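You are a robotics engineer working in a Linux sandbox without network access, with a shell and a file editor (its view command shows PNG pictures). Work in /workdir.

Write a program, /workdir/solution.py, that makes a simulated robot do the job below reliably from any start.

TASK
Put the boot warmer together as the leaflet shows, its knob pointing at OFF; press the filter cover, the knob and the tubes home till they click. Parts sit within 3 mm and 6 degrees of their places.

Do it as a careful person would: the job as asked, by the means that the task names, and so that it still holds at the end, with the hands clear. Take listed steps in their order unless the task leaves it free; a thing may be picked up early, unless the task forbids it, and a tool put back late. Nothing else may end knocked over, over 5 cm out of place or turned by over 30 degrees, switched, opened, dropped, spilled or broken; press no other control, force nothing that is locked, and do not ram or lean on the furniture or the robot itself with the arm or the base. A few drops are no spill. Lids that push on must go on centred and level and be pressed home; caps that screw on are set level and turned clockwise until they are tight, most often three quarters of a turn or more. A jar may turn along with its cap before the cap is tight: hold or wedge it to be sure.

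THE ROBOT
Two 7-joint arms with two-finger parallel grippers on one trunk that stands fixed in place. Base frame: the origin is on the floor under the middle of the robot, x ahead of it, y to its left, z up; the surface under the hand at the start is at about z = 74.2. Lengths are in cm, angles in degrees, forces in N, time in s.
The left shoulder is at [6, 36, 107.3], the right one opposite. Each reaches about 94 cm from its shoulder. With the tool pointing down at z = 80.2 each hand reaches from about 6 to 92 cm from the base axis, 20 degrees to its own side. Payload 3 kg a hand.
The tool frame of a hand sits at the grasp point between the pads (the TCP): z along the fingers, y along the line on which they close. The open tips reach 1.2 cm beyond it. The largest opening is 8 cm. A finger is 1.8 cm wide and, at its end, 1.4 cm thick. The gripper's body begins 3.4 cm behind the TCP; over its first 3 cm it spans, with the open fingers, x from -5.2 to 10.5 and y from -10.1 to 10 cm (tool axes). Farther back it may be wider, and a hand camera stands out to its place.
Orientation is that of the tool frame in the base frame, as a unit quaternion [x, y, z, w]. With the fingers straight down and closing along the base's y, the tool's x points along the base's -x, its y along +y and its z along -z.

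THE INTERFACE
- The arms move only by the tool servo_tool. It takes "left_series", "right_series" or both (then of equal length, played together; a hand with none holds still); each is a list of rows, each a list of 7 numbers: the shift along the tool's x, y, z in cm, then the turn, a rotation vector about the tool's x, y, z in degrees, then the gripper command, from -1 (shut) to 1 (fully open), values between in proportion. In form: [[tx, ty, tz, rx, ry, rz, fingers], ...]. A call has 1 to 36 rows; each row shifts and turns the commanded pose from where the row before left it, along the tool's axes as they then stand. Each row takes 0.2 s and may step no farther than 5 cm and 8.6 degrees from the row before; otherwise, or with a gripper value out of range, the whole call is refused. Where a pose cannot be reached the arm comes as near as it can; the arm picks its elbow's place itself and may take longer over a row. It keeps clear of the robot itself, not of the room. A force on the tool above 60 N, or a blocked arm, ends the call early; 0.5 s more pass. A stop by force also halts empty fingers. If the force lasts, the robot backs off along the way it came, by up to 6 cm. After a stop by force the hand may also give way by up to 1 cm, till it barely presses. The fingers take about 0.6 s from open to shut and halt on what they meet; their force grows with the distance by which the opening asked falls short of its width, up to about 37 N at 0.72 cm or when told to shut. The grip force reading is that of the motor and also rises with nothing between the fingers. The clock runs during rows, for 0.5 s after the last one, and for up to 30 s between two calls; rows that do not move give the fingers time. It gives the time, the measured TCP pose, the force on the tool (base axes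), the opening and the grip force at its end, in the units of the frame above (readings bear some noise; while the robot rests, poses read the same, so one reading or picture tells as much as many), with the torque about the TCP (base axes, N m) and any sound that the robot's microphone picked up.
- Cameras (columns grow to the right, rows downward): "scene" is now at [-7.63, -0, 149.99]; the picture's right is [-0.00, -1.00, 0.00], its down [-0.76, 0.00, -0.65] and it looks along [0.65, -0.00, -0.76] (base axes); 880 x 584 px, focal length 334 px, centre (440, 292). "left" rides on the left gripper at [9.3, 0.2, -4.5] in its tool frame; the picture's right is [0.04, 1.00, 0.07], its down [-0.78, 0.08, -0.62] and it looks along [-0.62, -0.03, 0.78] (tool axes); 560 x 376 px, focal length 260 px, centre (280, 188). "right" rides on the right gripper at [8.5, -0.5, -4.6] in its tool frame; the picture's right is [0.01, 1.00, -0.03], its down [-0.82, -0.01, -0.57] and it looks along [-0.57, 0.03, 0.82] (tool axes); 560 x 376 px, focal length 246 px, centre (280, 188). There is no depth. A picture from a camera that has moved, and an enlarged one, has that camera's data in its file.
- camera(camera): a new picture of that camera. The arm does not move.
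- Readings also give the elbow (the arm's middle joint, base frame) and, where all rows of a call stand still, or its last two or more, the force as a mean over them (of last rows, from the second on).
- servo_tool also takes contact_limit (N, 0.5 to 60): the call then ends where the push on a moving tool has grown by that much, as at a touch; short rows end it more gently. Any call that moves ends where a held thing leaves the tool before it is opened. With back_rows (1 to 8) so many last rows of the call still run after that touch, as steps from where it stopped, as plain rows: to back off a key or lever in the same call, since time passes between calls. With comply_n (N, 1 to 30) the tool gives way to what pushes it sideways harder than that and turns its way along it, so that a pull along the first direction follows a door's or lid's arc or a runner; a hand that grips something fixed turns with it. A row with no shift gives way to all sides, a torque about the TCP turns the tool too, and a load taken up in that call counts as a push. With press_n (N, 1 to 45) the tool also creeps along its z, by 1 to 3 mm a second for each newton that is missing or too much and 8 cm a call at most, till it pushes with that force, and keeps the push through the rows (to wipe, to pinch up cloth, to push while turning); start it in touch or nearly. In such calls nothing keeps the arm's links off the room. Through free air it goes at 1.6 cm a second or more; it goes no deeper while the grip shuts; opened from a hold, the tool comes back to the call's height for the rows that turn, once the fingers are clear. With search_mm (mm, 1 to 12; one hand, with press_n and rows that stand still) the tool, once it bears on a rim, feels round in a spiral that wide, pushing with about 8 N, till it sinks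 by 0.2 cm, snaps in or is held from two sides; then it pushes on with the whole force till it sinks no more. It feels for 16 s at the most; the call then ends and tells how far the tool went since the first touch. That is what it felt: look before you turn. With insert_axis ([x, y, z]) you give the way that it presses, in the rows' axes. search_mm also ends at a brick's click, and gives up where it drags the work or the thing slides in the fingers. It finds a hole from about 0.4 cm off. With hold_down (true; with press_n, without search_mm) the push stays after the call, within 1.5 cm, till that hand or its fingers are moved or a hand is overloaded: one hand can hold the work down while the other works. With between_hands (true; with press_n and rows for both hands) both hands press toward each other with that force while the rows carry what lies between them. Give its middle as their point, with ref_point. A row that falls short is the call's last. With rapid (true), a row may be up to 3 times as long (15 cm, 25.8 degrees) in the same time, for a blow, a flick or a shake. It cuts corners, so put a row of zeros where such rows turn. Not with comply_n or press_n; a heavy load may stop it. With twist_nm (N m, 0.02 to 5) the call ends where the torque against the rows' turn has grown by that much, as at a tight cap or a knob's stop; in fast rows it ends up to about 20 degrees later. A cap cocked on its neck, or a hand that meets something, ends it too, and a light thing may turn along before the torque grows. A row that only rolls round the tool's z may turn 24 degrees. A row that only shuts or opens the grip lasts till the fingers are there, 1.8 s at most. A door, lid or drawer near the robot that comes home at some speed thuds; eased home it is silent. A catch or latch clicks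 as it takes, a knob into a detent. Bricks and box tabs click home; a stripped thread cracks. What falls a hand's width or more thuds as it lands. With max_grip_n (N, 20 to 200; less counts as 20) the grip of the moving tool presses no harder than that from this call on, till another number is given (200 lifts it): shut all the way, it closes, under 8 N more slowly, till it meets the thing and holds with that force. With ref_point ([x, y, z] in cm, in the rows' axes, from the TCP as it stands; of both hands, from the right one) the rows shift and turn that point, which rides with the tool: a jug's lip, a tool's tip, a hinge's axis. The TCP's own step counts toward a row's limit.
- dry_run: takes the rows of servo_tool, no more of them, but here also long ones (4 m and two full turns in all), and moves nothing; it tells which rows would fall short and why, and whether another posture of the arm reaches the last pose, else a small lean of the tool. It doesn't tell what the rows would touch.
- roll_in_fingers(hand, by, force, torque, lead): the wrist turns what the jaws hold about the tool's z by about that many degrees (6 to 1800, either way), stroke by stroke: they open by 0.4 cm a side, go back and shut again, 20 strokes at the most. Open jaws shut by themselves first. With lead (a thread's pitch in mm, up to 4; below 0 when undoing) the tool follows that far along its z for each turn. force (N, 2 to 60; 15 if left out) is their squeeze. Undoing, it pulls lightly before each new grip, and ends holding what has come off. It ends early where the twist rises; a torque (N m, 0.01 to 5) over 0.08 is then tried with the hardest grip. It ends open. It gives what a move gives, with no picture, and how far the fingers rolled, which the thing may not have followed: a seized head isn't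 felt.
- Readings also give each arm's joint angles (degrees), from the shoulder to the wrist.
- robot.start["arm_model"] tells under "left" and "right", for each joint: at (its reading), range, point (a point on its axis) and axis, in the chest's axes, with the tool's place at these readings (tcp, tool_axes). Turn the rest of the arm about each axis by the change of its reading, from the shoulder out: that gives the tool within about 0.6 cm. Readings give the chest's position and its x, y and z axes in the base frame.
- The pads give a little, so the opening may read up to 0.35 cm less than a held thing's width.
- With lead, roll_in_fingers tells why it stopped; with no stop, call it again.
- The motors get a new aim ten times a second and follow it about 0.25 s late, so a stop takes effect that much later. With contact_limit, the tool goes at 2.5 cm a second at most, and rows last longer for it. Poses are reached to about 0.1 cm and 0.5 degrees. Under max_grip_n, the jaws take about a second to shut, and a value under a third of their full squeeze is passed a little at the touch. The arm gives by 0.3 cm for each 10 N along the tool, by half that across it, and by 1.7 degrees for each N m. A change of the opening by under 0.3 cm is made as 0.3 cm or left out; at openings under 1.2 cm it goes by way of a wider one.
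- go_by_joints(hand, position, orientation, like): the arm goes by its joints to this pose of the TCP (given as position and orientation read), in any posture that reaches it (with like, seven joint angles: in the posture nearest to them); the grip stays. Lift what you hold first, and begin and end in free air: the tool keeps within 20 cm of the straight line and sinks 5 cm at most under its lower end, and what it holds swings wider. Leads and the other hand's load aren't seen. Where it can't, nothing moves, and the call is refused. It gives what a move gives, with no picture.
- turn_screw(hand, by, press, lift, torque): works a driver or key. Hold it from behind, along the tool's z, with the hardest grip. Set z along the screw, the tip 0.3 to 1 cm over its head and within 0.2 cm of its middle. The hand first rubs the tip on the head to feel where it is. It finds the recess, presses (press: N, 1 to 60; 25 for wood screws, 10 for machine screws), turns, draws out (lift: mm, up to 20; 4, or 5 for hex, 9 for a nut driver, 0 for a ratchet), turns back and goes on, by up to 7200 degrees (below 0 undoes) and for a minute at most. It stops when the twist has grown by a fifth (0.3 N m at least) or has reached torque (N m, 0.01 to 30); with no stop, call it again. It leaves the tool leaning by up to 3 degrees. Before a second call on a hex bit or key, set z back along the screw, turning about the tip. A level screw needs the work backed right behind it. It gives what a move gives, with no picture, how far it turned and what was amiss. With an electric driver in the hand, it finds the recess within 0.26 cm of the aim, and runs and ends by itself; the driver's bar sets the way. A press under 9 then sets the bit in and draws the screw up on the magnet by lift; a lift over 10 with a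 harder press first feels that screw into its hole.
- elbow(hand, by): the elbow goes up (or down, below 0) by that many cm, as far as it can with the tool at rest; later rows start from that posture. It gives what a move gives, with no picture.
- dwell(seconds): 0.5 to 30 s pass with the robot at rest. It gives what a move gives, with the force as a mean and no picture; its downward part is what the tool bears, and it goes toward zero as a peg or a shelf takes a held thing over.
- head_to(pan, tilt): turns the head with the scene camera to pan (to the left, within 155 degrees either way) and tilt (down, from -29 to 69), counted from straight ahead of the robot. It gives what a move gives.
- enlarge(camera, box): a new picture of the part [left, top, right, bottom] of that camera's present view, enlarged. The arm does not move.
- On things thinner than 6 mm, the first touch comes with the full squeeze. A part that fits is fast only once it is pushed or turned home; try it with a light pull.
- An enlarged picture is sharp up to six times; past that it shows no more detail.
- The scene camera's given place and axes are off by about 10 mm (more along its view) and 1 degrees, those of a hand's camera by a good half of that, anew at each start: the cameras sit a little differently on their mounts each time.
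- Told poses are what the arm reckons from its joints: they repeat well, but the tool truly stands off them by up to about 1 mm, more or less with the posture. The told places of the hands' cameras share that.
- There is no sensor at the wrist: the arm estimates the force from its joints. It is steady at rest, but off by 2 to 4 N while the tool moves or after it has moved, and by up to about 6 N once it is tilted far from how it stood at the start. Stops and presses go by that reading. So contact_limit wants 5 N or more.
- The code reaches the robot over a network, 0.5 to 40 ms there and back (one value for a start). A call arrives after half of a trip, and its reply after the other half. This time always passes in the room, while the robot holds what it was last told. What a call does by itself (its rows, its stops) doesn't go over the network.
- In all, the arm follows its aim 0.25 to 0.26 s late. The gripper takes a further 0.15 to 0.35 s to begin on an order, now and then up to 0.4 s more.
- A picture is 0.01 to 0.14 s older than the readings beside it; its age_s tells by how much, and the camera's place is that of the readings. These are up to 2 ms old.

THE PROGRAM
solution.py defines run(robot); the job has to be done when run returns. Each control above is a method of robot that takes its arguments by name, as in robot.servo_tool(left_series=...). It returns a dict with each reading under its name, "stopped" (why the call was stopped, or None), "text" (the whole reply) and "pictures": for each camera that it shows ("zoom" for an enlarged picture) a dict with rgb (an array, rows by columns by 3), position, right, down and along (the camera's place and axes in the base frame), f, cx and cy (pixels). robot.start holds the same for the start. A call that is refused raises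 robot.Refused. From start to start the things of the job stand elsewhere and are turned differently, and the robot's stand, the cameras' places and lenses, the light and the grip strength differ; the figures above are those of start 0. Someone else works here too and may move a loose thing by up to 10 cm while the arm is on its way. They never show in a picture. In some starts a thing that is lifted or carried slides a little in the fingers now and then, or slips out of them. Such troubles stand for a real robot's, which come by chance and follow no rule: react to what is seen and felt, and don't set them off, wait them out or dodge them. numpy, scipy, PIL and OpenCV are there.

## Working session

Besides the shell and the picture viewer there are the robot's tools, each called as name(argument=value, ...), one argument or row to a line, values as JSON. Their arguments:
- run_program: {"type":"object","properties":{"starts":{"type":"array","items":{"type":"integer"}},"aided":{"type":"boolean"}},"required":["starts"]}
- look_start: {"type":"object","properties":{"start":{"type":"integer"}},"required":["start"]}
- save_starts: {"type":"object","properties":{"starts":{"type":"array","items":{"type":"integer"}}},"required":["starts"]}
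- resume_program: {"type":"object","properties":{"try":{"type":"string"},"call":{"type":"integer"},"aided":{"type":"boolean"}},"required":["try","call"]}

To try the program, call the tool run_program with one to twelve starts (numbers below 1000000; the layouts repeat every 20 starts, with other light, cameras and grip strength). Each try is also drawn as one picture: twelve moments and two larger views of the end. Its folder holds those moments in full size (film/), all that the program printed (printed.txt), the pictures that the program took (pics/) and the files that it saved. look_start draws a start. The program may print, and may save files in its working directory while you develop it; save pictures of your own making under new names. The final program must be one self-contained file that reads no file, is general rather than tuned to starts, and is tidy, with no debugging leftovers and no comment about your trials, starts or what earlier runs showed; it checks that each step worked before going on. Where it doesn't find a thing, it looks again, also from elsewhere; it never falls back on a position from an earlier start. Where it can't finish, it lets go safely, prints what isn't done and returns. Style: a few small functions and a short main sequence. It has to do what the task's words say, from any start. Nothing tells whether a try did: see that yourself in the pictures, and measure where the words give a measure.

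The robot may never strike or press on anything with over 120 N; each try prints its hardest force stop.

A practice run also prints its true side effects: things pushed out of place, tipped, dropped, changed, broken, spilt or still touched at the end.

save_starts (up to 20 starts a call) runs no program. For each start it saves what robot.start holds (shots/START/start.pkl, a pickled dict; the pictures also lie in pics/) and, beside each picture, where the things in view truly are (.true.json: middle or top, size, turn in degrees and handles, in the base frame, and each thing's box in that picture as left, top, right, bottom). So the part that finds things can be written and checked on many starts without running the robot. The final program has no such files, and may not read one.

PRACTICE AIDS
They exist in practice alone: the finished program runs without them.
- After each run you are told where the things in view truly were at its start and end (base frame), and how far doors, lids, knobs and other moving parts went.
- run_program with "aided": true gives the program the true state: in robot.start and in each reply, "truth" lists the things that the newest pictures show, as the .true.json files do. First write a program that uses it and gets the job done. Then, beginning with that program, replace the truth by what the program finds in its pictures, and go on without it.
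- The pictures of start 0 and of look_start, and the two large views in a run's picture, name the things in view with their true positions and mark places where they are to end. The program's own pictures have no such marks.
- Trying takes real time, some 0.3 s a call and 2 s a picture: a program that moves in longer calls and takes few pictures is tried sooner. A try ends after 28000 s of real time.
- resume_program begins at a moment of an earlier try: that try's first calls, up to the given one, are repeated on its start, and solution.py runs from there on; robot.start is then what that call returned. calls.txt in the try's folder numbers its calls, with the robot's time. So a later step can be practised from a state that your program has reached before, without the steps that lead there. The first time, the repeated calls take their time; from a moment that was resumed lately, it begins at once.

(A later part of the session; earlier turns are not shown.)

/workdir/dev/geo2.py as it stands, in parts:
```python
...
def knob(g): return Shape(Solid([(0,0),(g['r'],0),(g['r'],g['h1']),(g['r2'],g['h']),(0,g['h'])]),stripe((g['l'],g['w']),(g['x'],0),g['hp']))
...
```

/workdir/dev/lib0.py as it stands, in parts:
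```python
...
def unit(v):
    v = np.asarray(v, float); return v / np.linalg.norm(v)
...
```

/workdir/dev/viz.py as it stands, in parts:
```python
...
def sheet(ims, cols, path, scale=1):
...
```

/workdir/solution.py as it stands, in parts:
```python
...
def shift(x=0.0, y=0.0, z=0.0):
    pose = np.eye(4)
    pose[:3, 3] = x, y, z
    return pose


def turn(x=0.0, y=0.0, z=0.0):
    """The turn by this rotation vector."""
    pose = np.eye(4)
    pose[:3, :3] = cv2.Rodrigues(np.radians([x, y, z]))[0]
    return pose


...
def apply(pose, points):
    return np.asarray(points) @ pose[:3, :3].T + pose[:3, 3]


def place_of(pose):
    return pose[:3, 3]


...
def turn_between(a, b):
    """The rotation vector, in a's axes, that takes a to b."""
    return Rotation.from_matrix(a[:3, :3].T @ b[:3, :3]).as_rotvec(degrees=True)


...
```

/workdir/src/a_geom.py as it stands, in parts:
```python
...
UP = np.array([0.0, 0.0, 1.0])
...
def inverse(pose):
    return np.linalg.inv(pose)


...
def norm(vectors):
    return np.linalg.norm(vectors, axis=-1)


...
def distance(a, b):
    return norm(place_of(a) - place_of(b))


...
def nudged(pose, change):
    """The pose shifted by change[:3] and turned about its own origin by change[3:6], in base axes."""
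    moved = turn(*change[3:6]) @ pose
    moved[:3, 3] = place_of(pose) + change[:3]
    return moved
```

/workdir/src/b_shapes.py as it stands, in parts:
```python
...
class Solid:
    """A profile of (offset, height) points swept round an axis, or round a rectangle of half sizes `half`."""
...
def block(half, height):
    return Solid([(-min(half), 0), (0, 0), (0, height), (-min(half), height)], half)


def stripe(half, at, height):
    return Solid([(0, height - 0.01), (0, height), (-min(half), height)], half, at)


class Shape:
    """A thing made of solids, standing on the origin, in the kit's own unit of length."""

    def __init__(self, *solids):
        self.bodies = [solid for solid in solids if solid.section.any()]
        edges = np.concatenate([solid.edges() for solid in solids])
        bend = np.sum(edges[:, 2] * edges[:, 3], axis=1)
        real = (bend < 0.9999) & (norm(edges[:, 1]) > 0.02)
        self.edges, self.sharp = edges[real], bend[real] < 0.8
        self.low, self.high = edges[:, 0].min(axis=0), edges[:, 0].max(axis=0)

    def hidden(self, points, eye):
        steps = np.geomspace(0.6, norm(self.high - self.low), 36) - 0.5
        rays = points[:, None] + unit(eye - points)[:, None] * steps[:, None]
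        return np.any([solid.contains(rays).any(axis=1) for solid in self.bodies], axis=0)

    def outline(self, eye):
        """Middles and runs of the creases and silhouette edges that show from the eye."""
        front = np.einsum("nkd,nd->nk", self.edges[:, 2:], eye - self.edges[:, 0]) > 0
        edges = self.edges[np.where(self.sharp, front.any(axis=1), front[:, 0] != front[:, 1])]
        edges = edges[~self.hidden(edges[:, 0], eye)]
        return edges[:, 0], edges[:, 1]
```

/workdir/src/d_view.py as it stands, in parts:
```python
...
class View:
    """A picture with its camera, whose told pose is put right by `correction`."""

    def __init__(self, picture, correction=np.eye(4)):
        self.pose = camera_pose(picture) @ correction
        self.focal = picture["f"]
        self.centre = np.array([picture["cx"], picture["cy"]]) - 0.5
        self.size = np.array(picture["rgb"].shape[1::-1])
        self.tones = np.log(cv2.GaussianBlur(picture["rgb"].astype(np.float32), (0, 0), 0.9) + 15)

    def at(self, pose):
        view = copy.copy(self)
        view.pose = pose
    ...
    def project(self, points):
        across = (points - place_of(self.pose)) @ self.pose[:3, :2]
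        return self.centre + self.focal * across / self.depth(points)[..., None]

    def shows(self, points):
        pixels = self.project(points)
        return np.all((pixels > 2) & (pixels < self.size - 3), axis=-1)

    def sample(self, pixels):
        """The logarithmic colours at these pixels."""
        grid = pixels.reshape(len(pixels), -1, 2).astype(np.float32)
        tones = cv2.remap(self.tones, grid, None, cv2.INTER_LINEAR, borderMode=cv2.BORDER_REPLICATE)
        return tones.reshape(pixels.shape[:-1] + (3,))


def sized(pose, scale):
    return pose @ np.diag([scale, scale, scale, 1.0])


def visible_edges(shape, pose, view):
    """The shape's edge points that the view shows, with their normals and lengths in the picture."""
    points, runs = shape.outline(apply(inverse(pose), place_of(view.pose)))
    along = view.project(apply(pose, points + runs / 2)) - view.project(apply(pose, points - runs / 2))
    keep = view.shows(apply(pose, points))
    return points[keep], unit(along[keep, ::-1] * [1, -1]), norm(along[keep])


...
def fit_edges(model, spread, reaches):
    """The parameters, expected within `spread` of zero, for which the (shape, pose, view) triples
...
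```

```bash
cd /workdir
cat > src/c_kit.py <<'EOF'
# ---------------------------------------------------------------- the kit

DECK, SOCKET_TOP, TUBE_LENGTH = 4.5, 6.4, 13.0
FRAME, SPINDLE, SOCKETS = (-3.93, -3.29), (4.33, -3.44), [(-5.38, 3.14), (5.38, 3.14)]
USUAL_SCALE, ROUGH_TABLE_HEIGHT = 1.15, 74.2


def arc(centre, radii, start, stop, points=5):
    angles = np.radians(np.linspace(start, stop, points))
    return list(np.add(centre, np.c_[np.cos(angles), np.sin(angles)] * radii))


def rings(*corners):
    """A closed profile through these corners."""
    start = np.mean([corners[0], corners[-1]], axis=0)
    return [start, *corners, start]


SHAPES = {
    "base": Shape(
        Solid([(-6.5, 0), *arc((-0.74, 0.74), 0.74, -90, 0), *arc((-0.74, DECK - 0.74), 0.74, 0, 90), (-6.5, DECK)],
              half=(9.5, 6.5)),
        *[Solid(rings((2.08, DECK), (2.08, 6.32), (2, SOCKET_TOP), (1.72, SOCKET_TOP), (1.58, 6.26), (1.58, DECK)),
                at=socket) for socket in SOCKETS],
        Solid(rings((0, DECK), (0, 5.18), (-0.21, 5.18), (-0.21, DECK)), half=(2.66, 1.87), at=FRAME),
        *[stripe((0.155, 1.25), np.add(FRAME, (0.482 * k, 0)), DECK + 0.02) for k in range(-4, 5)],
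        Solid([(0.25, DECK), (0.25, 5.3), (0, 5.37)], at=SPINDLE)),
    "felt": Shape(block((2.32, 1.53), 1.5)),
    "cover": Shape(
        Solid([(-2.23, 1.63), (-0.31, 1.63), (-0.31, 0), (0, 0), (0, 1.95), (-2.23, 1.95)], half=(3.03, 2.23)),
        *[stripe((0.168, 1.31), (0.69 * k, 0), 1.95) for k in range(-3, 4)]),
    "knob": Shape(Solid([(0, 0), (1.24, 0), (1.24, 1.3), (1.13, 1.5), (0, 1.5)]),
                  stripe((0.565, 0.14), (-0.565, 0), 1.53)),
    "tube": Shape(Solid(rings((1.55, 0), (1.55, TUBE_LENGTH), (1.3, TUBE_LENGTH), (1.3, 0)))),
    "cup": Shape(Solid(rings((2.51, 0), (2.51, 1.42), (2.27, 1.42), (2.27, 0.47), (1.61, 0.47), (1.61, 0)))),
    "nozzle": Shape(Solid([(0, 0), (1.15, 0), (1.25, 1.3), (1.55, 1.3), (1.78, 1.45), (1.9, 1.75), (1.9, 4.5), (1.55, 5.5), (1.15, 5.85), (0.7, 6.1), (0, 6.2)])),
}


EOF
cat > dev/data.py <<'EOF'
import pickle,glob,sys,time,os
sys.path.insert(0,'/workdir/dev')
from viz import sheet
exec(''.join(open(f).read() for f in sorted(glob.glob('/workdir/src/*.py'))))
NAMES={'boot warmer base':'base','felt filter':'felt','filter cover':'cover','timer knob':'knob','air tube':'tube','drip cup':'cup','nozzle':'nozzle'}
def load(s):
    L=pickle.load(open(glob.glob(f'/workdir/runs/00[89]_start{s}/log.pkl')[0],'rb'))
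    T={}
    for e in L:
        for t in e['truth']: T[(t['name'],tuple(t.get('centre',())))]=t
    T=list(T.values()); b=[t for t in T if t['name']=='boot warmer base'][0]
    scale=(b['size'][0]+b['size'][1])/32; z=b['foot_top_z'][0]; P=[]
    for t in T:
        if t['name'] in NAMES:
            Q=shift(*t['centre'][:2],z)@turn(z=t['yaw'])
            if t['tilt']==90: Q=shift(*t['centre'][:2],z+1.55*scale)@turn(z=t['yaw'])@turn(90)@shift(z=-6.5*scale)
            P.append((NAMES[t['name']],Q))
    return L,P,scale,z,T
def draw(pic,items,gain=1.3,r=10):
    im=np.clip(pic['rgb']*gain,0,255).astype(np.uint8)
    for shape,pose,view in items:
        p=visible_edges(shape,pose,view)[0]
        for u in view.project(apply(pose,p)): cv2.circle(im,tuple(int(round(a*16)) for a in u),r,(255,255,0),-1,cv2.LINE_AA,4)
    return im
EOF
cat > dev/t.py <<'EOF'
from data import *
np.set_printoptions(precision=2,suppress=True,linewidth=200)
out={}; ims=[]; cols={}
for s in range(20):
    L,P,scale,z,T=load(s); B=[p for n,p in P if n=='base'][0]
    e=[e for e in L if e['name']=='wide'][0]; v=View(e['pic'])
    best=None
    g=np.gradient(cv2.GaussianBlur(v.tones,(0,0),1.5),axis=(0,1)); mag=np.sqrt((g[0]**2+g[1]**2).sum(2)); mag=mag/(mag+.03)
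    px=np.vstack([v.project(apply(sized(p,scale),visible_edges(SHAPES[n],sized(p,scale),v)[0])) for n,p in P]).round().astype(int)
    sc={(a,b):mag[np.clip(px[:,1]+b,0,583),np.clip(px[:,0]+a,0,879)].mean() for a in range(-45,46) for b in range(-45,46)}
    a,b=max(sc,key=sc.get); C=turn(np.degrees(b/v.focal),-np.degrees(a/v.focal))
    x=fit_edges(lambda x:[(SHAPES[n],sized(p,scale),v.at(v.pose@C@shift(*x[:3])@turn(*x[3:]))) for n,p in P],[1,1,1.5,1,1,1],[1,1,.6,.6,.4,.3,.2,.2])
    C=C@shift(*x[:3])@turn(*x[3:]); v=v.at(v.pose@C); out[s]=C
    g=np.stack(np.meshgrid(np.arange(-20,20,1.),np.arange(-25,25,1.),[0]),-1).reshape(-1,3)+place_of(B)
    tab=np.median(v.sample(v.project(g)),0)
    print(s,place_of(C),turn_between(np.eye(4),C),round(v.focal),np.exp(tab)-15)
    for n,p in P:
        pts={'base':[(0,0,4.5),(8,-1,4.5),(0,4,4.5)],'felt':[(0,0,1.5),(1,0,1.5),(-1,0,1.5)],'cover':[(0,1.8,1.95),(0,-1.8,1.95),(2.6,0,1.95)],'knob':[(.5,0,1.5),(0,.6,1.5),(0,-.6,1.5)],'tube':[(0,0,4),(0,0,6.5),(0,0,9)],'cup':[(2.3,0,1),(-2.3,0,1),(0,2.3,1),(0,-2.3,1)],'nozzle':[(0,0,3),(0,0,4),(0,0,5)]}[n]
        c=np.median(v.sample(v.project(apply(sized(p,scale),pts))),0)-tab
        cols.setdefault(n,[]).append([c.mean(),c[0]-c[2],c[1]-(c[0]+c[2])/2])
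    ims.append(cv2.resize([e for e in L if e['name']=='leaf'][0]['pic']['rgb'],None,fx=.4,fy=.4,interpolation=cv2.INTER_AREA))
for n,c in cols.items(): print(n,np.percentile(c,[0,10,50,90,100],axis=0).T.round(2).tolist())
pickle.dump(out,open('scenecal.pkl','wb')); sheet(ims,5,'/workdir/pics/a.png')
EOF
cd dev; time python3 t.py
```

```text
0 [-0.04  0.03  1.13] [0.06 0.35 0.32] 706 [106.74  99.92  86.54]
1 [ 0.16 -0.09 -0.6 ] [-0.46  0.15  0.15] 674 [134.17 128.09 127.13]
2 [ 0.03 -0.81  0.18] [ 0.39  0.   -0.25] 701 [110.21 108.03  90.38]
3 [-0.72 -0.59 -0.6 ] [-1.29 -0.35 -1.15] 726 [145.1  143.11 118.09]
4 [-0.25  0.53 -1.13] [0.86 0.13 0.7 ] 723 [100.36 103.78  87.31]
5 [-1.06 -0.8  -1.15] [0.14 0.59 0.36] 676 [180.55 167.89 140.01]
6 [-0.22 -1.63 -0.99] [-0.47 -0.5  -0.83] 717 [119.22 116.95  95.36]
7 [-0.68 -0.57 -1.13] [-0.03 -0.05 -0.28] 723 [106.18  96.21  89.55]
8 [-0.56 -0.37  0.02] [-0.08 -0.42 -1.11] 729 [131.4  127.6  118.74]
9 [-0.2  -1.07  0.41] [-0.33  0.78 -0.28] 672 [154.49 146.03 121.24]
10 [-0.01 -0.42  1.13] [ 0.75 -0.09  0.08] 675 [109.15 103.    97.91]
11 [-1.07 -0.19 -0.07] [-0.05 -0.26  0.14] 713 [ 99.03 105.95  86.45]
12 [-0.58 -0.78  1.25] [-0.3  -0.63 -0.46] 725 [146.85 127.75 105.81]
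13 [-1.1  -0.99  2.84] [ 0.59 -0.95 -0.6 ] 702 [170.27 177.66 151.17]
14 [ 1.14 -0.23  0.72] [0.37 0.97 0.39] 701 [124.76 119.53 110.97]
15 [-0.35 -0.83 -1.07] [ 1.03  0.21 -0.11] 632 [105.49  97.64  85.39]
16 [0.48 0.08 1.26] [-0.55 -0.71  0.25] 698 [106.28 103.12  99.62]
17 [-0.78 -0.24  0.06] [ 0.05  1.68 -1.77] 656 [108.17 102.47  94.13]
18 [-0.71  0.19 -1.79] [0.66 0.39 0.9 ] 673 [130.79 130.43 115.59]
19 [-0.29  0.77 -0.58] [ 0.59 -0.35 -0.17] 691 [131.64 130.65 109.02]
base [[-0.61, -0.58, -0.49, -0.4, -0.36], [-0.45, -0.44, -0.39, -0.34, -0.33], [-0.04, -0.03, -0.01, 0.03, 0.04]]
felt [[-0.11, 0.23, 0.36, 0.54, 0.68], [-0.11, -0.03, 0.01, 0.03, 0.04], [-0.03, -0.01, 0.01, 0.03, 0.05]]
cup [[-0.93, -0.76, -0.55, -0.25, -0.15], [0.44, 0.76, 1.05, 1.3, 1.56], [-0.23, -0.17, -0.01, 0.12, 0.22]]
nozzle [[-1.08, -0.99, -0.83, -0.57, -0.46], [-0.14, -0.12, -0.08, -0.04, -0.01], [-0.06, -0.04, -0.01, 0.01, 0.02]]
cover [[-0.42, -0.33, -0.18, 0.02, 0.18], [0.63, 0.88, 1.1, 1.36, 1.62], [-0.2, -0.12, 0.01, 0.16, 0.24]]
knob [[0.23, 0.3, 0.42, 0.51, 0.57], [-0.06, -0.03, -0.01, 0.01, 0.05], [-0.04, -0.02, 0.0, 0.02, 0.04]]
tube [[-0.25, -0.16, -0.02, 0.14, 0.34], [-0.15, -0.13, -0.09, -0.01, 0.01], [-0.03, -0.01, 0.0, 0.02, 0.04]]
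real	0m9.756s
user	0m9.813s
sys	0m0.140s
```

View /workdir/pics/a.png

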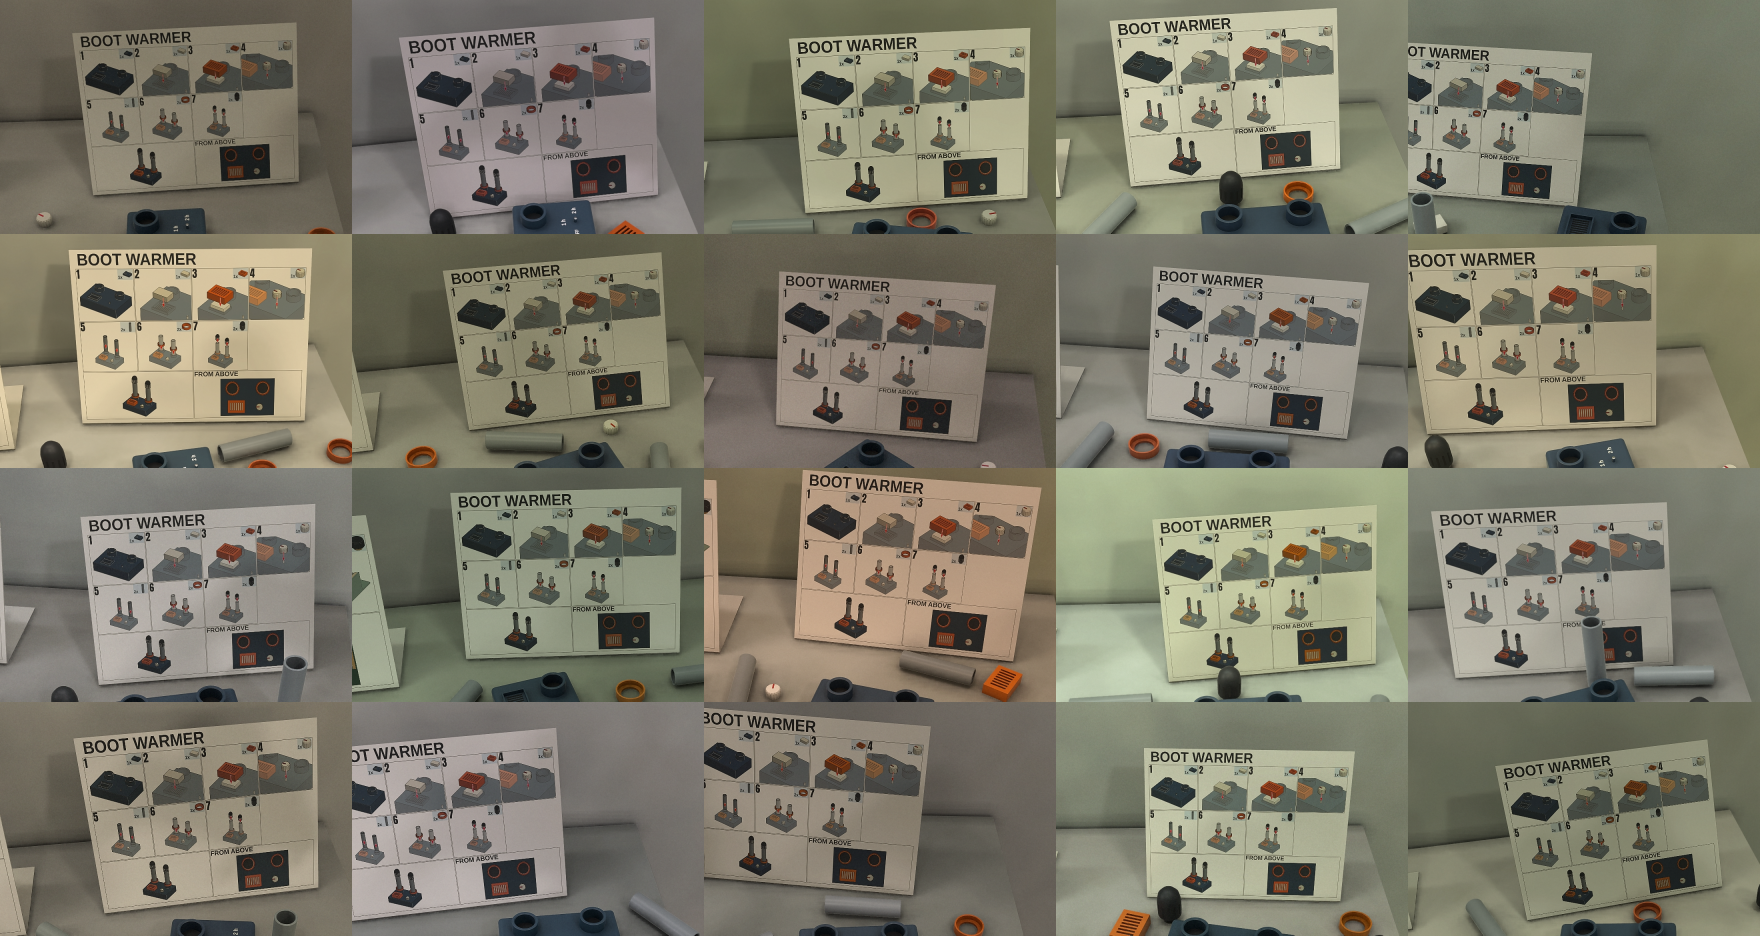

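```bash
cd /workdir; python3 - <<'EOF'
t=open('src/b_shapes.py').read()
t=t[:t.index('class Shape:')]+'''class Shape:
    """A thing made of solids. Its origin is its middle, and `scale` turns the solids' lengths into cm."""

    def __init__(self, solids, scale):
        self.bodies = [solid for solid in solids if solid.section.any()]
        self.round = not solids[0].half.any()
        edges = np.concatenate([solid.edges() for solid in solids])
        self.size = np.ptp(edges[:, 0], axis=0) * scale
        self.scale, self.middle = scale, UP * self.size / 2
        edges[:, :2] *= scale
        edges[:, 0] -= self.middle
        bend = np.sum(edges[:, 2] * edges[:, 3], axis=1)
        real = (bend < 0.9999) & (norm(edges[:, 1]) > 0.02)
        self.edges, self.sharp = edges[real], bend[real] < 0.75
        cloud = np.random.default_rng(0).uniform(-0.5, 0.5, (1000, 3)) * self.size
        self.inner_points = cloud[self.contains(cloud)][:40]

    def contains(self, points):
        return np.any([solid.contains((points + self.middle) / self.scale) for solid in self.bodies], axis=0)

    def hides(self, points, eye, depth):
        """Which points have the shape between them and the eye, within `depth` of them."""
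        steps = np.geomspace(0.6, depth, 36) - 0.5
        return self.contains(points[:, None] + unit(eye - points)[:, None] * steps[:, None]).any(axis=1)

    def outline(self, eye):
        """Middles and runs of the creases and silhouette edges that show from the eye."""
        front = np.einsum("nkd,nd->nk", self.edges[:, 2:], eye - self.edges[:, 0]) > 0
        edges = self.edges[np.where(self.sharp, front.any(axis=1), front[:, 0] != front[:, 1])]
        edges = edges[~self.hides(edges[:, 0], eye, norm(self.size))]
        return edges[:, 0], edges[:, 1]


'''
open('src/b_shapes.py','w').write(t)
t=open('src/c_kit.py').read()
t=t[:t.index('SHAPES = {')]+'''SOLIDS = {
    "base": [
        Solid([(-6.5, 0), *arc((-0.74, 0.74), 0.74, -90, 0), *arc((-0.74, DECK - 0.74), 0.74, 0, 90), (-6.5, DECK)],
              half=(9.5, 6.5)),
        *[Solid(rings((2.08, DECK), (2.08, 6.32), (2, SOCKET_TOP), (1.72, SOCKET_TOP), (1.58, 6.26), (1.58, DECK)),
                at=socket) for socket in SOCKETS],
        Solid(rings((0, DECK), (0, 5.18), (-0.21, 5.18), (-0.21, DECK)), half=(2.66, 1.87), at=FRAME),
        *[stripe((0.155, 1.25), np.add(FRAME, (0.482 * k, 0)), DECK + 0.02) for k in range(-4, 5)],
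        Solid([(0.25, DECK), (0.25, 5.3), (0, 5.37)], at=SPINDLE)],
    "felt": [block((2.32, 1.53), 1.5)],
    "cover": [Solid([(-2.23, 1.63), (-0.31, 1.63), (-0.31, 0), (0, 0), (0, 1.95), (-2.23, 1.95)], half=(3.03, 2.23)),
              *[stripe((0.168, 1.31), (0.69 * k, 0), 1.95) for k in range(-3, 4)]],
    "knob": [Solid([(0, 0), (1.24, 0), (1.24, 1.3), (1.13, 1.5), (0, 1.5)]), stripe((0.565, 0.14), (-0.565, 0), 1.53)],
    "tube": [Solid(rings((1.55, 0), (1.55, TUBE_LENGTH), (1.3, TUBE_LENGTH), (1.3, 0)))],
    "cup": [Solid(rings((2.51, 0), (2.51, 1.42), (2.27, 1.42), (2.27, 0.47), (1.61, 0.47), (1.61, 0)))],
    "nozzle": [Solid([(0, 0), (1.15, 0), (1.25, 1.3), (1.55, 1.3), (1.78, 1.45), (1.9, 1.75), (1.9, 4.5), (1.55, 5.5),
                      (1.15, 5.85), (0.7, 6.1), (0, 6.2)])],
}

# Ranges of lightness and of warmth (red over blue), as logarithms of their ratio to the table's.
COLOURS = {
    "base": ((-1.5, -0.1), (-0.9, -0.2)), "felt": ((-0.45, 1.0), (-0.12, 0.15)), "cover": ((-1.3, 0.5), (0.4, 3.0)),
    "knob": ((-0.45, 1.0), (-0.15, 0.2)), "tube": ((-0.7, 0.6), (-0.3, 0.07)), "cup": ((-1.3, 0.5), (0.4, 3.0)),
    "nozzle": ((-2.2, -0.4), (-0.25, 0.1)),
}

# The faces that a part can rest on, the usual one first: its turn, and the angle after which it looks the same.
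RESTS = {
    "base": [(turn(), 360)],
    "felt": [(turn(), 180), (turn(x=90), 180), (turn(y=90), 180)],
    "cover": [(turn(), 180), (turn(x=180), 180), (turn(x=90), 360), (turn(y=90), 360)],
    "knob": [(turn(), 0), (turn(x=180), 0), (turn(x=90), 360)],
    "tube": [(turn(x=90), 180), (turn(), 0)],
    "cup": [(turn(), 0), (turn(x=180), 0), (turn(x=90), 360)],
    "nozzle": [(turn(), 0), (turn(x=90), 360)],
}


class Kind(Shape):
    """One sort of part of the kit."""

    def __init__(self, name, scale):
        super().__init__(SOLIDS[name], scale)
        self.name = name

    def half_extent(self, direction):
        """How far the part reaches from its middle in this direction of its own axes."""
        x, y, z = np.abs(direction) * self.size / 2
        return (np.hypot(x, y) if self.round else x + y) + z

    def resting(self, attitude, spot):
        """The pose in which the part, turned like this, rests on this point of the table."""
        pose = attitude.copy()
        pose[:3, 3] = spot + UP * self.half_extent(attitude[2, :3])
        return pose


'''
open('src/c_kit.py','w').write(t)
t=open('src/d_view.py').read()
t=t.replace('''    def __init__(self, picture, correction=np.eye(4)):
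''','''    def __init__(self, picture, correction=np.eye(4), table_tone=None):
''').replace('''astype(np.float32), (0, 0), 0.9) + 15)
''','''astype(np.float32), (0, 0), 0.9) + 15)
        self.table_tone = table_tone
        self.open = np.pad(np.ones(self.size[::-1] - 6, np.float32), 3)
''').replace('''        pixels = self.project(points)
        return np.all((pixels > 2) & (pixels < self.size - 3), axis=-1)

    def sample(self, pixels):
        """The logarithmic colours at these pixels."""
        grid = pixels.reshape(len(pixels), -1, 2).astype(np.float32)
        tones = cv2.remap(self.tones, grid, None, cv2.INTER_LINEAR, borderMode=cv2.BORDER_REPLICATE)
        return tones.reshape(pixels.shape[:-1] + (3,))
''','''        return self.sample(self.project(points), self.open) > 0.5

    def sample(self, pixels, layer=None):
        """The values of a layer, by default the logarithmic colours, at these pixels."""
        layer = self.tones if layer is None else layer
        if not pixels.size:
            return np.zeros(pixels.shape[:-1] + layer.shape[2:])
        grid = pixels.reshape(len(pixels), -1, 2).astype(np.float32)
        values = cv2.remap(layer, grid, None, cv2.INTER_LINEAR, borderMode=cv2.BORDER_REPLICATE)
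        return values.reshape(pixels.shape[:-1] + layer.shape[2:])

    def block_out(self, corners):
        """Ignore the part of the picture that a convex body with these corners covers."""
        hull = cv2.convexHull(np.clip(self.project(corners), -1e5, 1e5).astype(np.int32))
        cv2.fillConvexPoly(self.open, hull, 0)

    @cached_property
    def lightness(self):
        return (self.tones - self.table_tone).mean(axis=2).astype(np.float32)

    @cached_property
    def warmth(self):
        return ((self.tones - self.table_tone) @ [1, 0, -1]).astype(np.float32)

    def coloured(self, lightness, warmth):
        """The layer that is 1 where lightness and warmth lie in these ranges."""
        return (cv2.inRange(self.lightness, *lightness) & cv2.inRange(self.warmth, *warmth) > 0).astype(np.float32)

    def grain(self, blur):
        """The layer of edge directions, as doubled angles: of length 1 on a clear edge, 0 where there is none."""
        smooth = cv2.GaussianBlur(self.tones, (0, 0), blur / 2)
        dx, dy = (cv2.Sobel(smooth, -1, *order, scale=blur / 8) for order in ((1, 0), (0, 1)))
        xx, yy, xy = (cv2.GaussianBlur((a * b).sum(axis=2), (0, 0), blur) for a, b in ((dx, dx), (dy, dy), (dx, dy)))
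        return np.dstack([xx - yy, 2 * xy]) * (self.open / (xx + yy + 0.05 ** 2))[..., None]
''')
open('src/d_view.py','w').write(t)
EOF
cat > src/e_find.py <<'EOF'
# ---------------------------------------------------------------- finding things

ON_TABLE = (1, 1, 0, 0, 0, 10)


def square(centre, radius, step):
    """A level grid of points about the centre."""
    count = max(1, round(2 * radius / step))
    line = (np.arange(count) - (count - 1) / 2) * step
    return centre + np.array([(x, y, 0) for x in line for y in line])


def refined(kind, pose, view, spread=ON_TABLE, reaches=(0.7, 0.5, 0.3, 0.2, 0.1)):
    """The pose near this one in which the part's edges lie best on the picture's."""
    return nudged(pose, fit_edges(lambda x: [(kind, nudged(pose, x), view)], spread, reaches))


def aimed(knob, pose, view):
    """The knob's pose turned so that its pointer lies on the red mark, and whether there is such a mark."""
    angles = np.radians(np.arange(0, 360, 2))
    rays = -np.c_[np.cos(angles), np.sin(angles), 0 * angles][:, None] * np.linspace(0.4, 1, 6)[:, None] * knob.scale
    red = view.sample(view.project(apply(pose, rays + knob.middle)), view.warmth).mean(axis=1)
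    red -= np.median(red)
    mark = np.maximum(red - red.max() / 2, 0) @ np.exp(1j * angles)
    return pose @ turn(z=np.angle(mark, deg=True)), red.max() > 0.2


def support(kind, pose, view):
    """From 0 to 1: how well edges and colours bear out that the part is there."""
    points, normals, lengths = visible_edges(kind, pose, view)
    inner = apply(pose, kind.inner_points)
    inner = inner[view.shows(inner)]
    if len(inner) < 8 or len(points) < 8:
        return 0.0
    pixels = view.project(apply(pose, points))
    gap = max(1.2, 0.05 * view.focal / view.depth(place_of(pose)))
    across, along = normals * gap, normals[:, ::-1] * [gap, -gap]
    steps = [norm(sum(view.sample(pixels + k * across + j * along + way) - view.sample(pixels + k * across + j * along - way)
                      for j in (-1, 0, 1))) / 3 for k, way in ((-1, across), (0, across), (1, across), (0, along))]
    step = np.max(steps[:3], axis=0)
    edges = np.average(np.clip((step - 2 * steps[3]) / (step + 0.04), 0, 1), weights=lengths)
    colour = view.sample(view.project(inner), view.coloured(*COLOURS[kind.name])).mean()
    return edges * min(1, colour / 0.7)


def settled(kind, pose, view, **options):
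    """The support for the part near this pose, and its refined pose."""
    pose = refined(kind, pose, view, **options)
    if kind.name != "knob":
        return support(kind, pose, view), pose
    pose, marked = aimed(kind, pose, view)
    return support(kind, pose, view) * (1.2 if marked else 0.8), pose


def guesses(kind, view, centre, radius):
    """Rough scores and poses of the part on the table within a square about the centre."""
    depth = norm(centre - place_of(view.pose))
    grain = view.grain(max(1.2, 0.17 * view.focal / depth))
    colour = view.coloured(*COLOURS[kind.name]) * view.open
    width = int(kind.size[1] * 1.4 * view.focal / depth) + 1
    promise = np.minimum(cv2.blur(colour, (width, width)) / 0.12, cv2.blur(norm(grain), (width, width)) / 0.06)
    tile = 2 * radius / np.ceil(2 * radius / (0.22 * depth))
    for middle, (rest, period) in itertools.product(square(centre, radius, tile), RESTS[kind.name]):
        offsets = square(np.zeros(3), tile / 2, 0.45)
        spots = view.project(place_of(kind.resting(rest, middle)) + offsets)
        offsets = offsets[(view.sample(spots, promise) > 1) & np.all((spots > 0) & (spots < view.size), axis=1)]
        for yaw in np.arange(0, max(period, 1), 90 / kind.size.max()) if len(offsets) else []:
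            pose = kind.resting(turn(z=yaw) @ rest, middle)
            score = shifted_scores(kind, pose, offsets, view, grain, colour)
            for best in np.argsort(-score)[:12]:
                yield score[best], shift(*offsets[best]) @ pose


def shifted_scores(kind, pose, offsets, view, grain, colour):
    points, runs = kind.outline(apply(inverse(pose), place_of(view.pose)))
    along = view.project(apply(pose, points + runs / 2)) - view.project(apply(pose, points - runs / 2))
    lengths = np.cumsum(norm(along))
    chosen = np.searchsorted(lengths, np.linspace(0, lengths[-1], 56, endpoint=False))
    x, y = unit(along[chosen]).T
    met = view.sample(view.project(apply(pose, points[chosen]) + offsets[:, None]), grain)
    inner = view.sample(view.project(apply(pose, kind.inner_points[:12]) + offsets[:, None]), colour)
    return np.einsum("nkd,kd->n", met, np.c_[y * y - x * x, -2 * x * y]) / 56 * np.minimum(inner.mean(axis=1) / 0.7, 1)


def search(kind, view, centre, radius, tries=6):
    """Supports and poses of the likeliest places of the part about this point of the table, best first."""
    chosen = []
    for _, pose in sorted(guesses(kind, view, centre, radius), key=lambda guess: -guess[0]):
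        near = [other for other in chosen if distance(pose, other) < kind.size.max() / 2]
        if len(near) < 2 and all(pose[2, :3] @ other[2, :3] < 0.9 for other in near):
            chosen.append(pose)
            if len(chosen) == tries:
                break
    return sorted((settled(kind, pose, view) for pose in chosen), key=lambda found: -found[0])


EOF
cat > dev/t.py <<'EOF'
from data import *
np.set_printoptions(precision=2,suppress=True,linewidth=200)
cal=pickle.load(open('scenecal.pkl','rb'))
for s in map(int,sys.argv[1:]):
    L,P,scale,z,T=load(s); B=[p for n,p in P if n=='base'][0]
    e=[e for e in L if e['name']=='wide'][0]; v=View(e['pic'],cal[s])
    v.table_tone=np.median(v.sample(v.project(square(place_of(B),22,1))),0)
    line=[]; t0=time.time()
    for n in ['felt','cover','knob','tube','cup','nozzle']:
        k=Kind(n,scale); tr=[p@shift(*k.middle) for m,p in P if m==n]
        R=search(k,v,place_of(B),42,tries=10)
        good=lambda p,t: distance(p,t)<1 and abs(abs(p[2,2]) - abs(t[2,2]))<.1 and (n=='tube' or p[2,2]>0)
        line.append(f"{n} "+'/'.join(f"{max([a for a,p in R if good(p,t)],default=0):.2f}" for t in tr)+f" r{max([a for a,p in R if not any(good(p,t) for t in tr) and any(distance(p,t)<3 for t in tr)],default=0):.2f} f{max([a for a,p in R if not any(distance(p,t)<3 for t in tr)],default=0):.2f}")
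    print(s,' | '.join(line).replace('0.','.'),round(time.time()-t0),flush=True)
EOF
cd dev; export OMP_NUM_THREADS=1 OPENBLAS_NUM_THREADS=1; (python3 t.py 0 1 2 3 4 5 6 7 8 9 > o1.txt 2>&1 & python3 t.py 10 11 12 13 14 15 16 17 18 19 > o2.txt 2>&1; wait); cat o1.txt o2.txt
```

```text
0 felt .61 r.00 f.59 | cover .71 r.67 f.46 | knob .00 r.40 f.49 | tube .59/.63 r.00 f.47 | cup .70/.69 r.64 f.52 | nozzle .72/.70 r.63 f.30 8
1 felt .59 r.00 f.52 | cover .69 r.70 f.33 | knob .74 r.52 f.54 | tube .67/.70 r.00 f.46 | cup .77/.75 r.69 f.41 | nozzle .71/.81 r.68 f.43 9
2 felt .60 r.00 f.52 | cover .77 r.69 f.52 | knob .00 r.45 f.49 | tube .60/.58 r.00 f.58 | cup .73/.53 r.67 f.50 | nozzle .72/.77 r.64 f.35 8
3 felt .57 r.00 f.50 | cover .79 r.61 f.49 | knob .75 r.50 f.66 | tube .63/.60 r.00 f.58 | cup .76/.56 r.67 f.46 | nozzle .75/.65 r.70 f.41 9
4 felt .00 r.53 f.54 | cover .78 r.68 f.43 | knob .70 r.68 f.56 | tube .60/.62 r.00 f.51 | cup .72/.76 r.67 f.51 | nozzle .72/.78 r.63 f.19 7
5 felt .62 r.39 f.46 | cover .71 r.72 f.62 | knob .00 r.46 f.55 | tube .56/.66 r.00 f.47 | cup .74/.75 r.66 f.72 | nozzle .72/.79 r.67 f.42 8
6 felt .57 r.00 f.55 | cover .70 r.68 f.43 | knob .00 r.49 f.40 | tube .00/.61 r.65 f.46 | cup .73/.73 r.68 f.58 | nozzle .75/.78 r.68 f.44 8
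7 felt .58 r.00 f.50 | cover .67 r.64 f.37 | knob .00 r.47 f.49 | tube .62/.67 r.00 f.51 | cup .73/.58 r.64 f.39 | nozzle .76/.62 r.63 f.46 8
8 felt .57 r.00 f.50 | cover .78 r.71 f.57 | knob .00 r.43 f.48 | tube .66/.59 r.00 f.56 | cup .71/.76 r.67 f.57 | nozzle .66/.69 r.68 f.41 9
9 felt .65 r.00 f.51 | cover .76 r.71 f.51 | knob .00 r.45 f.59 | tube .62/.58 r.00 f.48 | cup .75/.78 r.70 f.44 | nozzle .69/.81 r.65 f.47 7
10 felt .66 r.62 f.50 | cover .75 r.65 f.45 | knob .77 r.55 f.58 | tube .59/.65 r.00 f.48 | cup .70/.75 r.70 f.42 | nozzle .69/.75 r.66 f.34 10
11 felt .54 r.00 f.55 | cover .66 r.66 f.63 | knob .00 r.52 f.55 | tube .63/.62 r.00 f.47 | cup .72/.70 r.60 f.57 | nozzle .77/.69 r.69 f.40 10
12 felt .58 r.00 f.48 | cover .58 r.66 f.36 | knob .00 r.43 f.54 | tube .52/.00 r.57 f.46 | cup .75/.77 r.68 f.35 | nozzle .72/.74 r.70 f.46 9
13 felt .61 r.00 f.53 | cover .80 r.71 f.41 | knob .00 r.47 f.55 | tube .59/.57 r.00 f.57 | cup .75/.76 r.67 f.48 | nozzle .60/.59 r.58 f.40 9
14 felt .59 r.00 f.56 | cover .70 r.47 f.43 | knob .41 r.44 f.60 | tube .50/.58 r.00 f.51 | cup .73/.74 r.66 f.46 | nozzle .76/.70 r.70 f.33 8
15 felt .66 r.00 f.49 | cover .80 r.66 f.58 | knob .00 r.00 f.61 | tube .64/.69 r.00 f.56 | cup .75/.76 r.68 f.59 | nozzle .76/.76 r.64 f.45 8
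16 felt .68 r.63 f.52 | cover .76 r.67 f.41 | knob .00 r.43 f.54 | tube .69/.55 r.00 f.52 | cup .76/.75 r.69 f.45 | nozzle .71/.75 r.66 f.29 7
17 felt .67 r.53 f.59 | cover .77 r.67 f.45 | knob .65 r.67 f.44 | tube .00/.61 r.53 f.59 | cup .72/.75 r.67 f.44 | nozzle .78/.78 r.64 f.41 8
18 felt .61 r.46 f.50 | cover .72 r.70 f.48 | knob .00 r.71 f.57 | tube .63/.57 r.00 f.49 | cup .74/.79 r.68 f.68 | nozzle .68/.72 r.68 f.44 9
19 felt .62 r.50 f.50 | cover .73 r.66 f.28 | knob .00 r.45 f.53 | tube .63/.54 r.00 f.49 | cup .58/.76 r.70 f.46 | nozzle .79/.66 r.68 f.44 8
```

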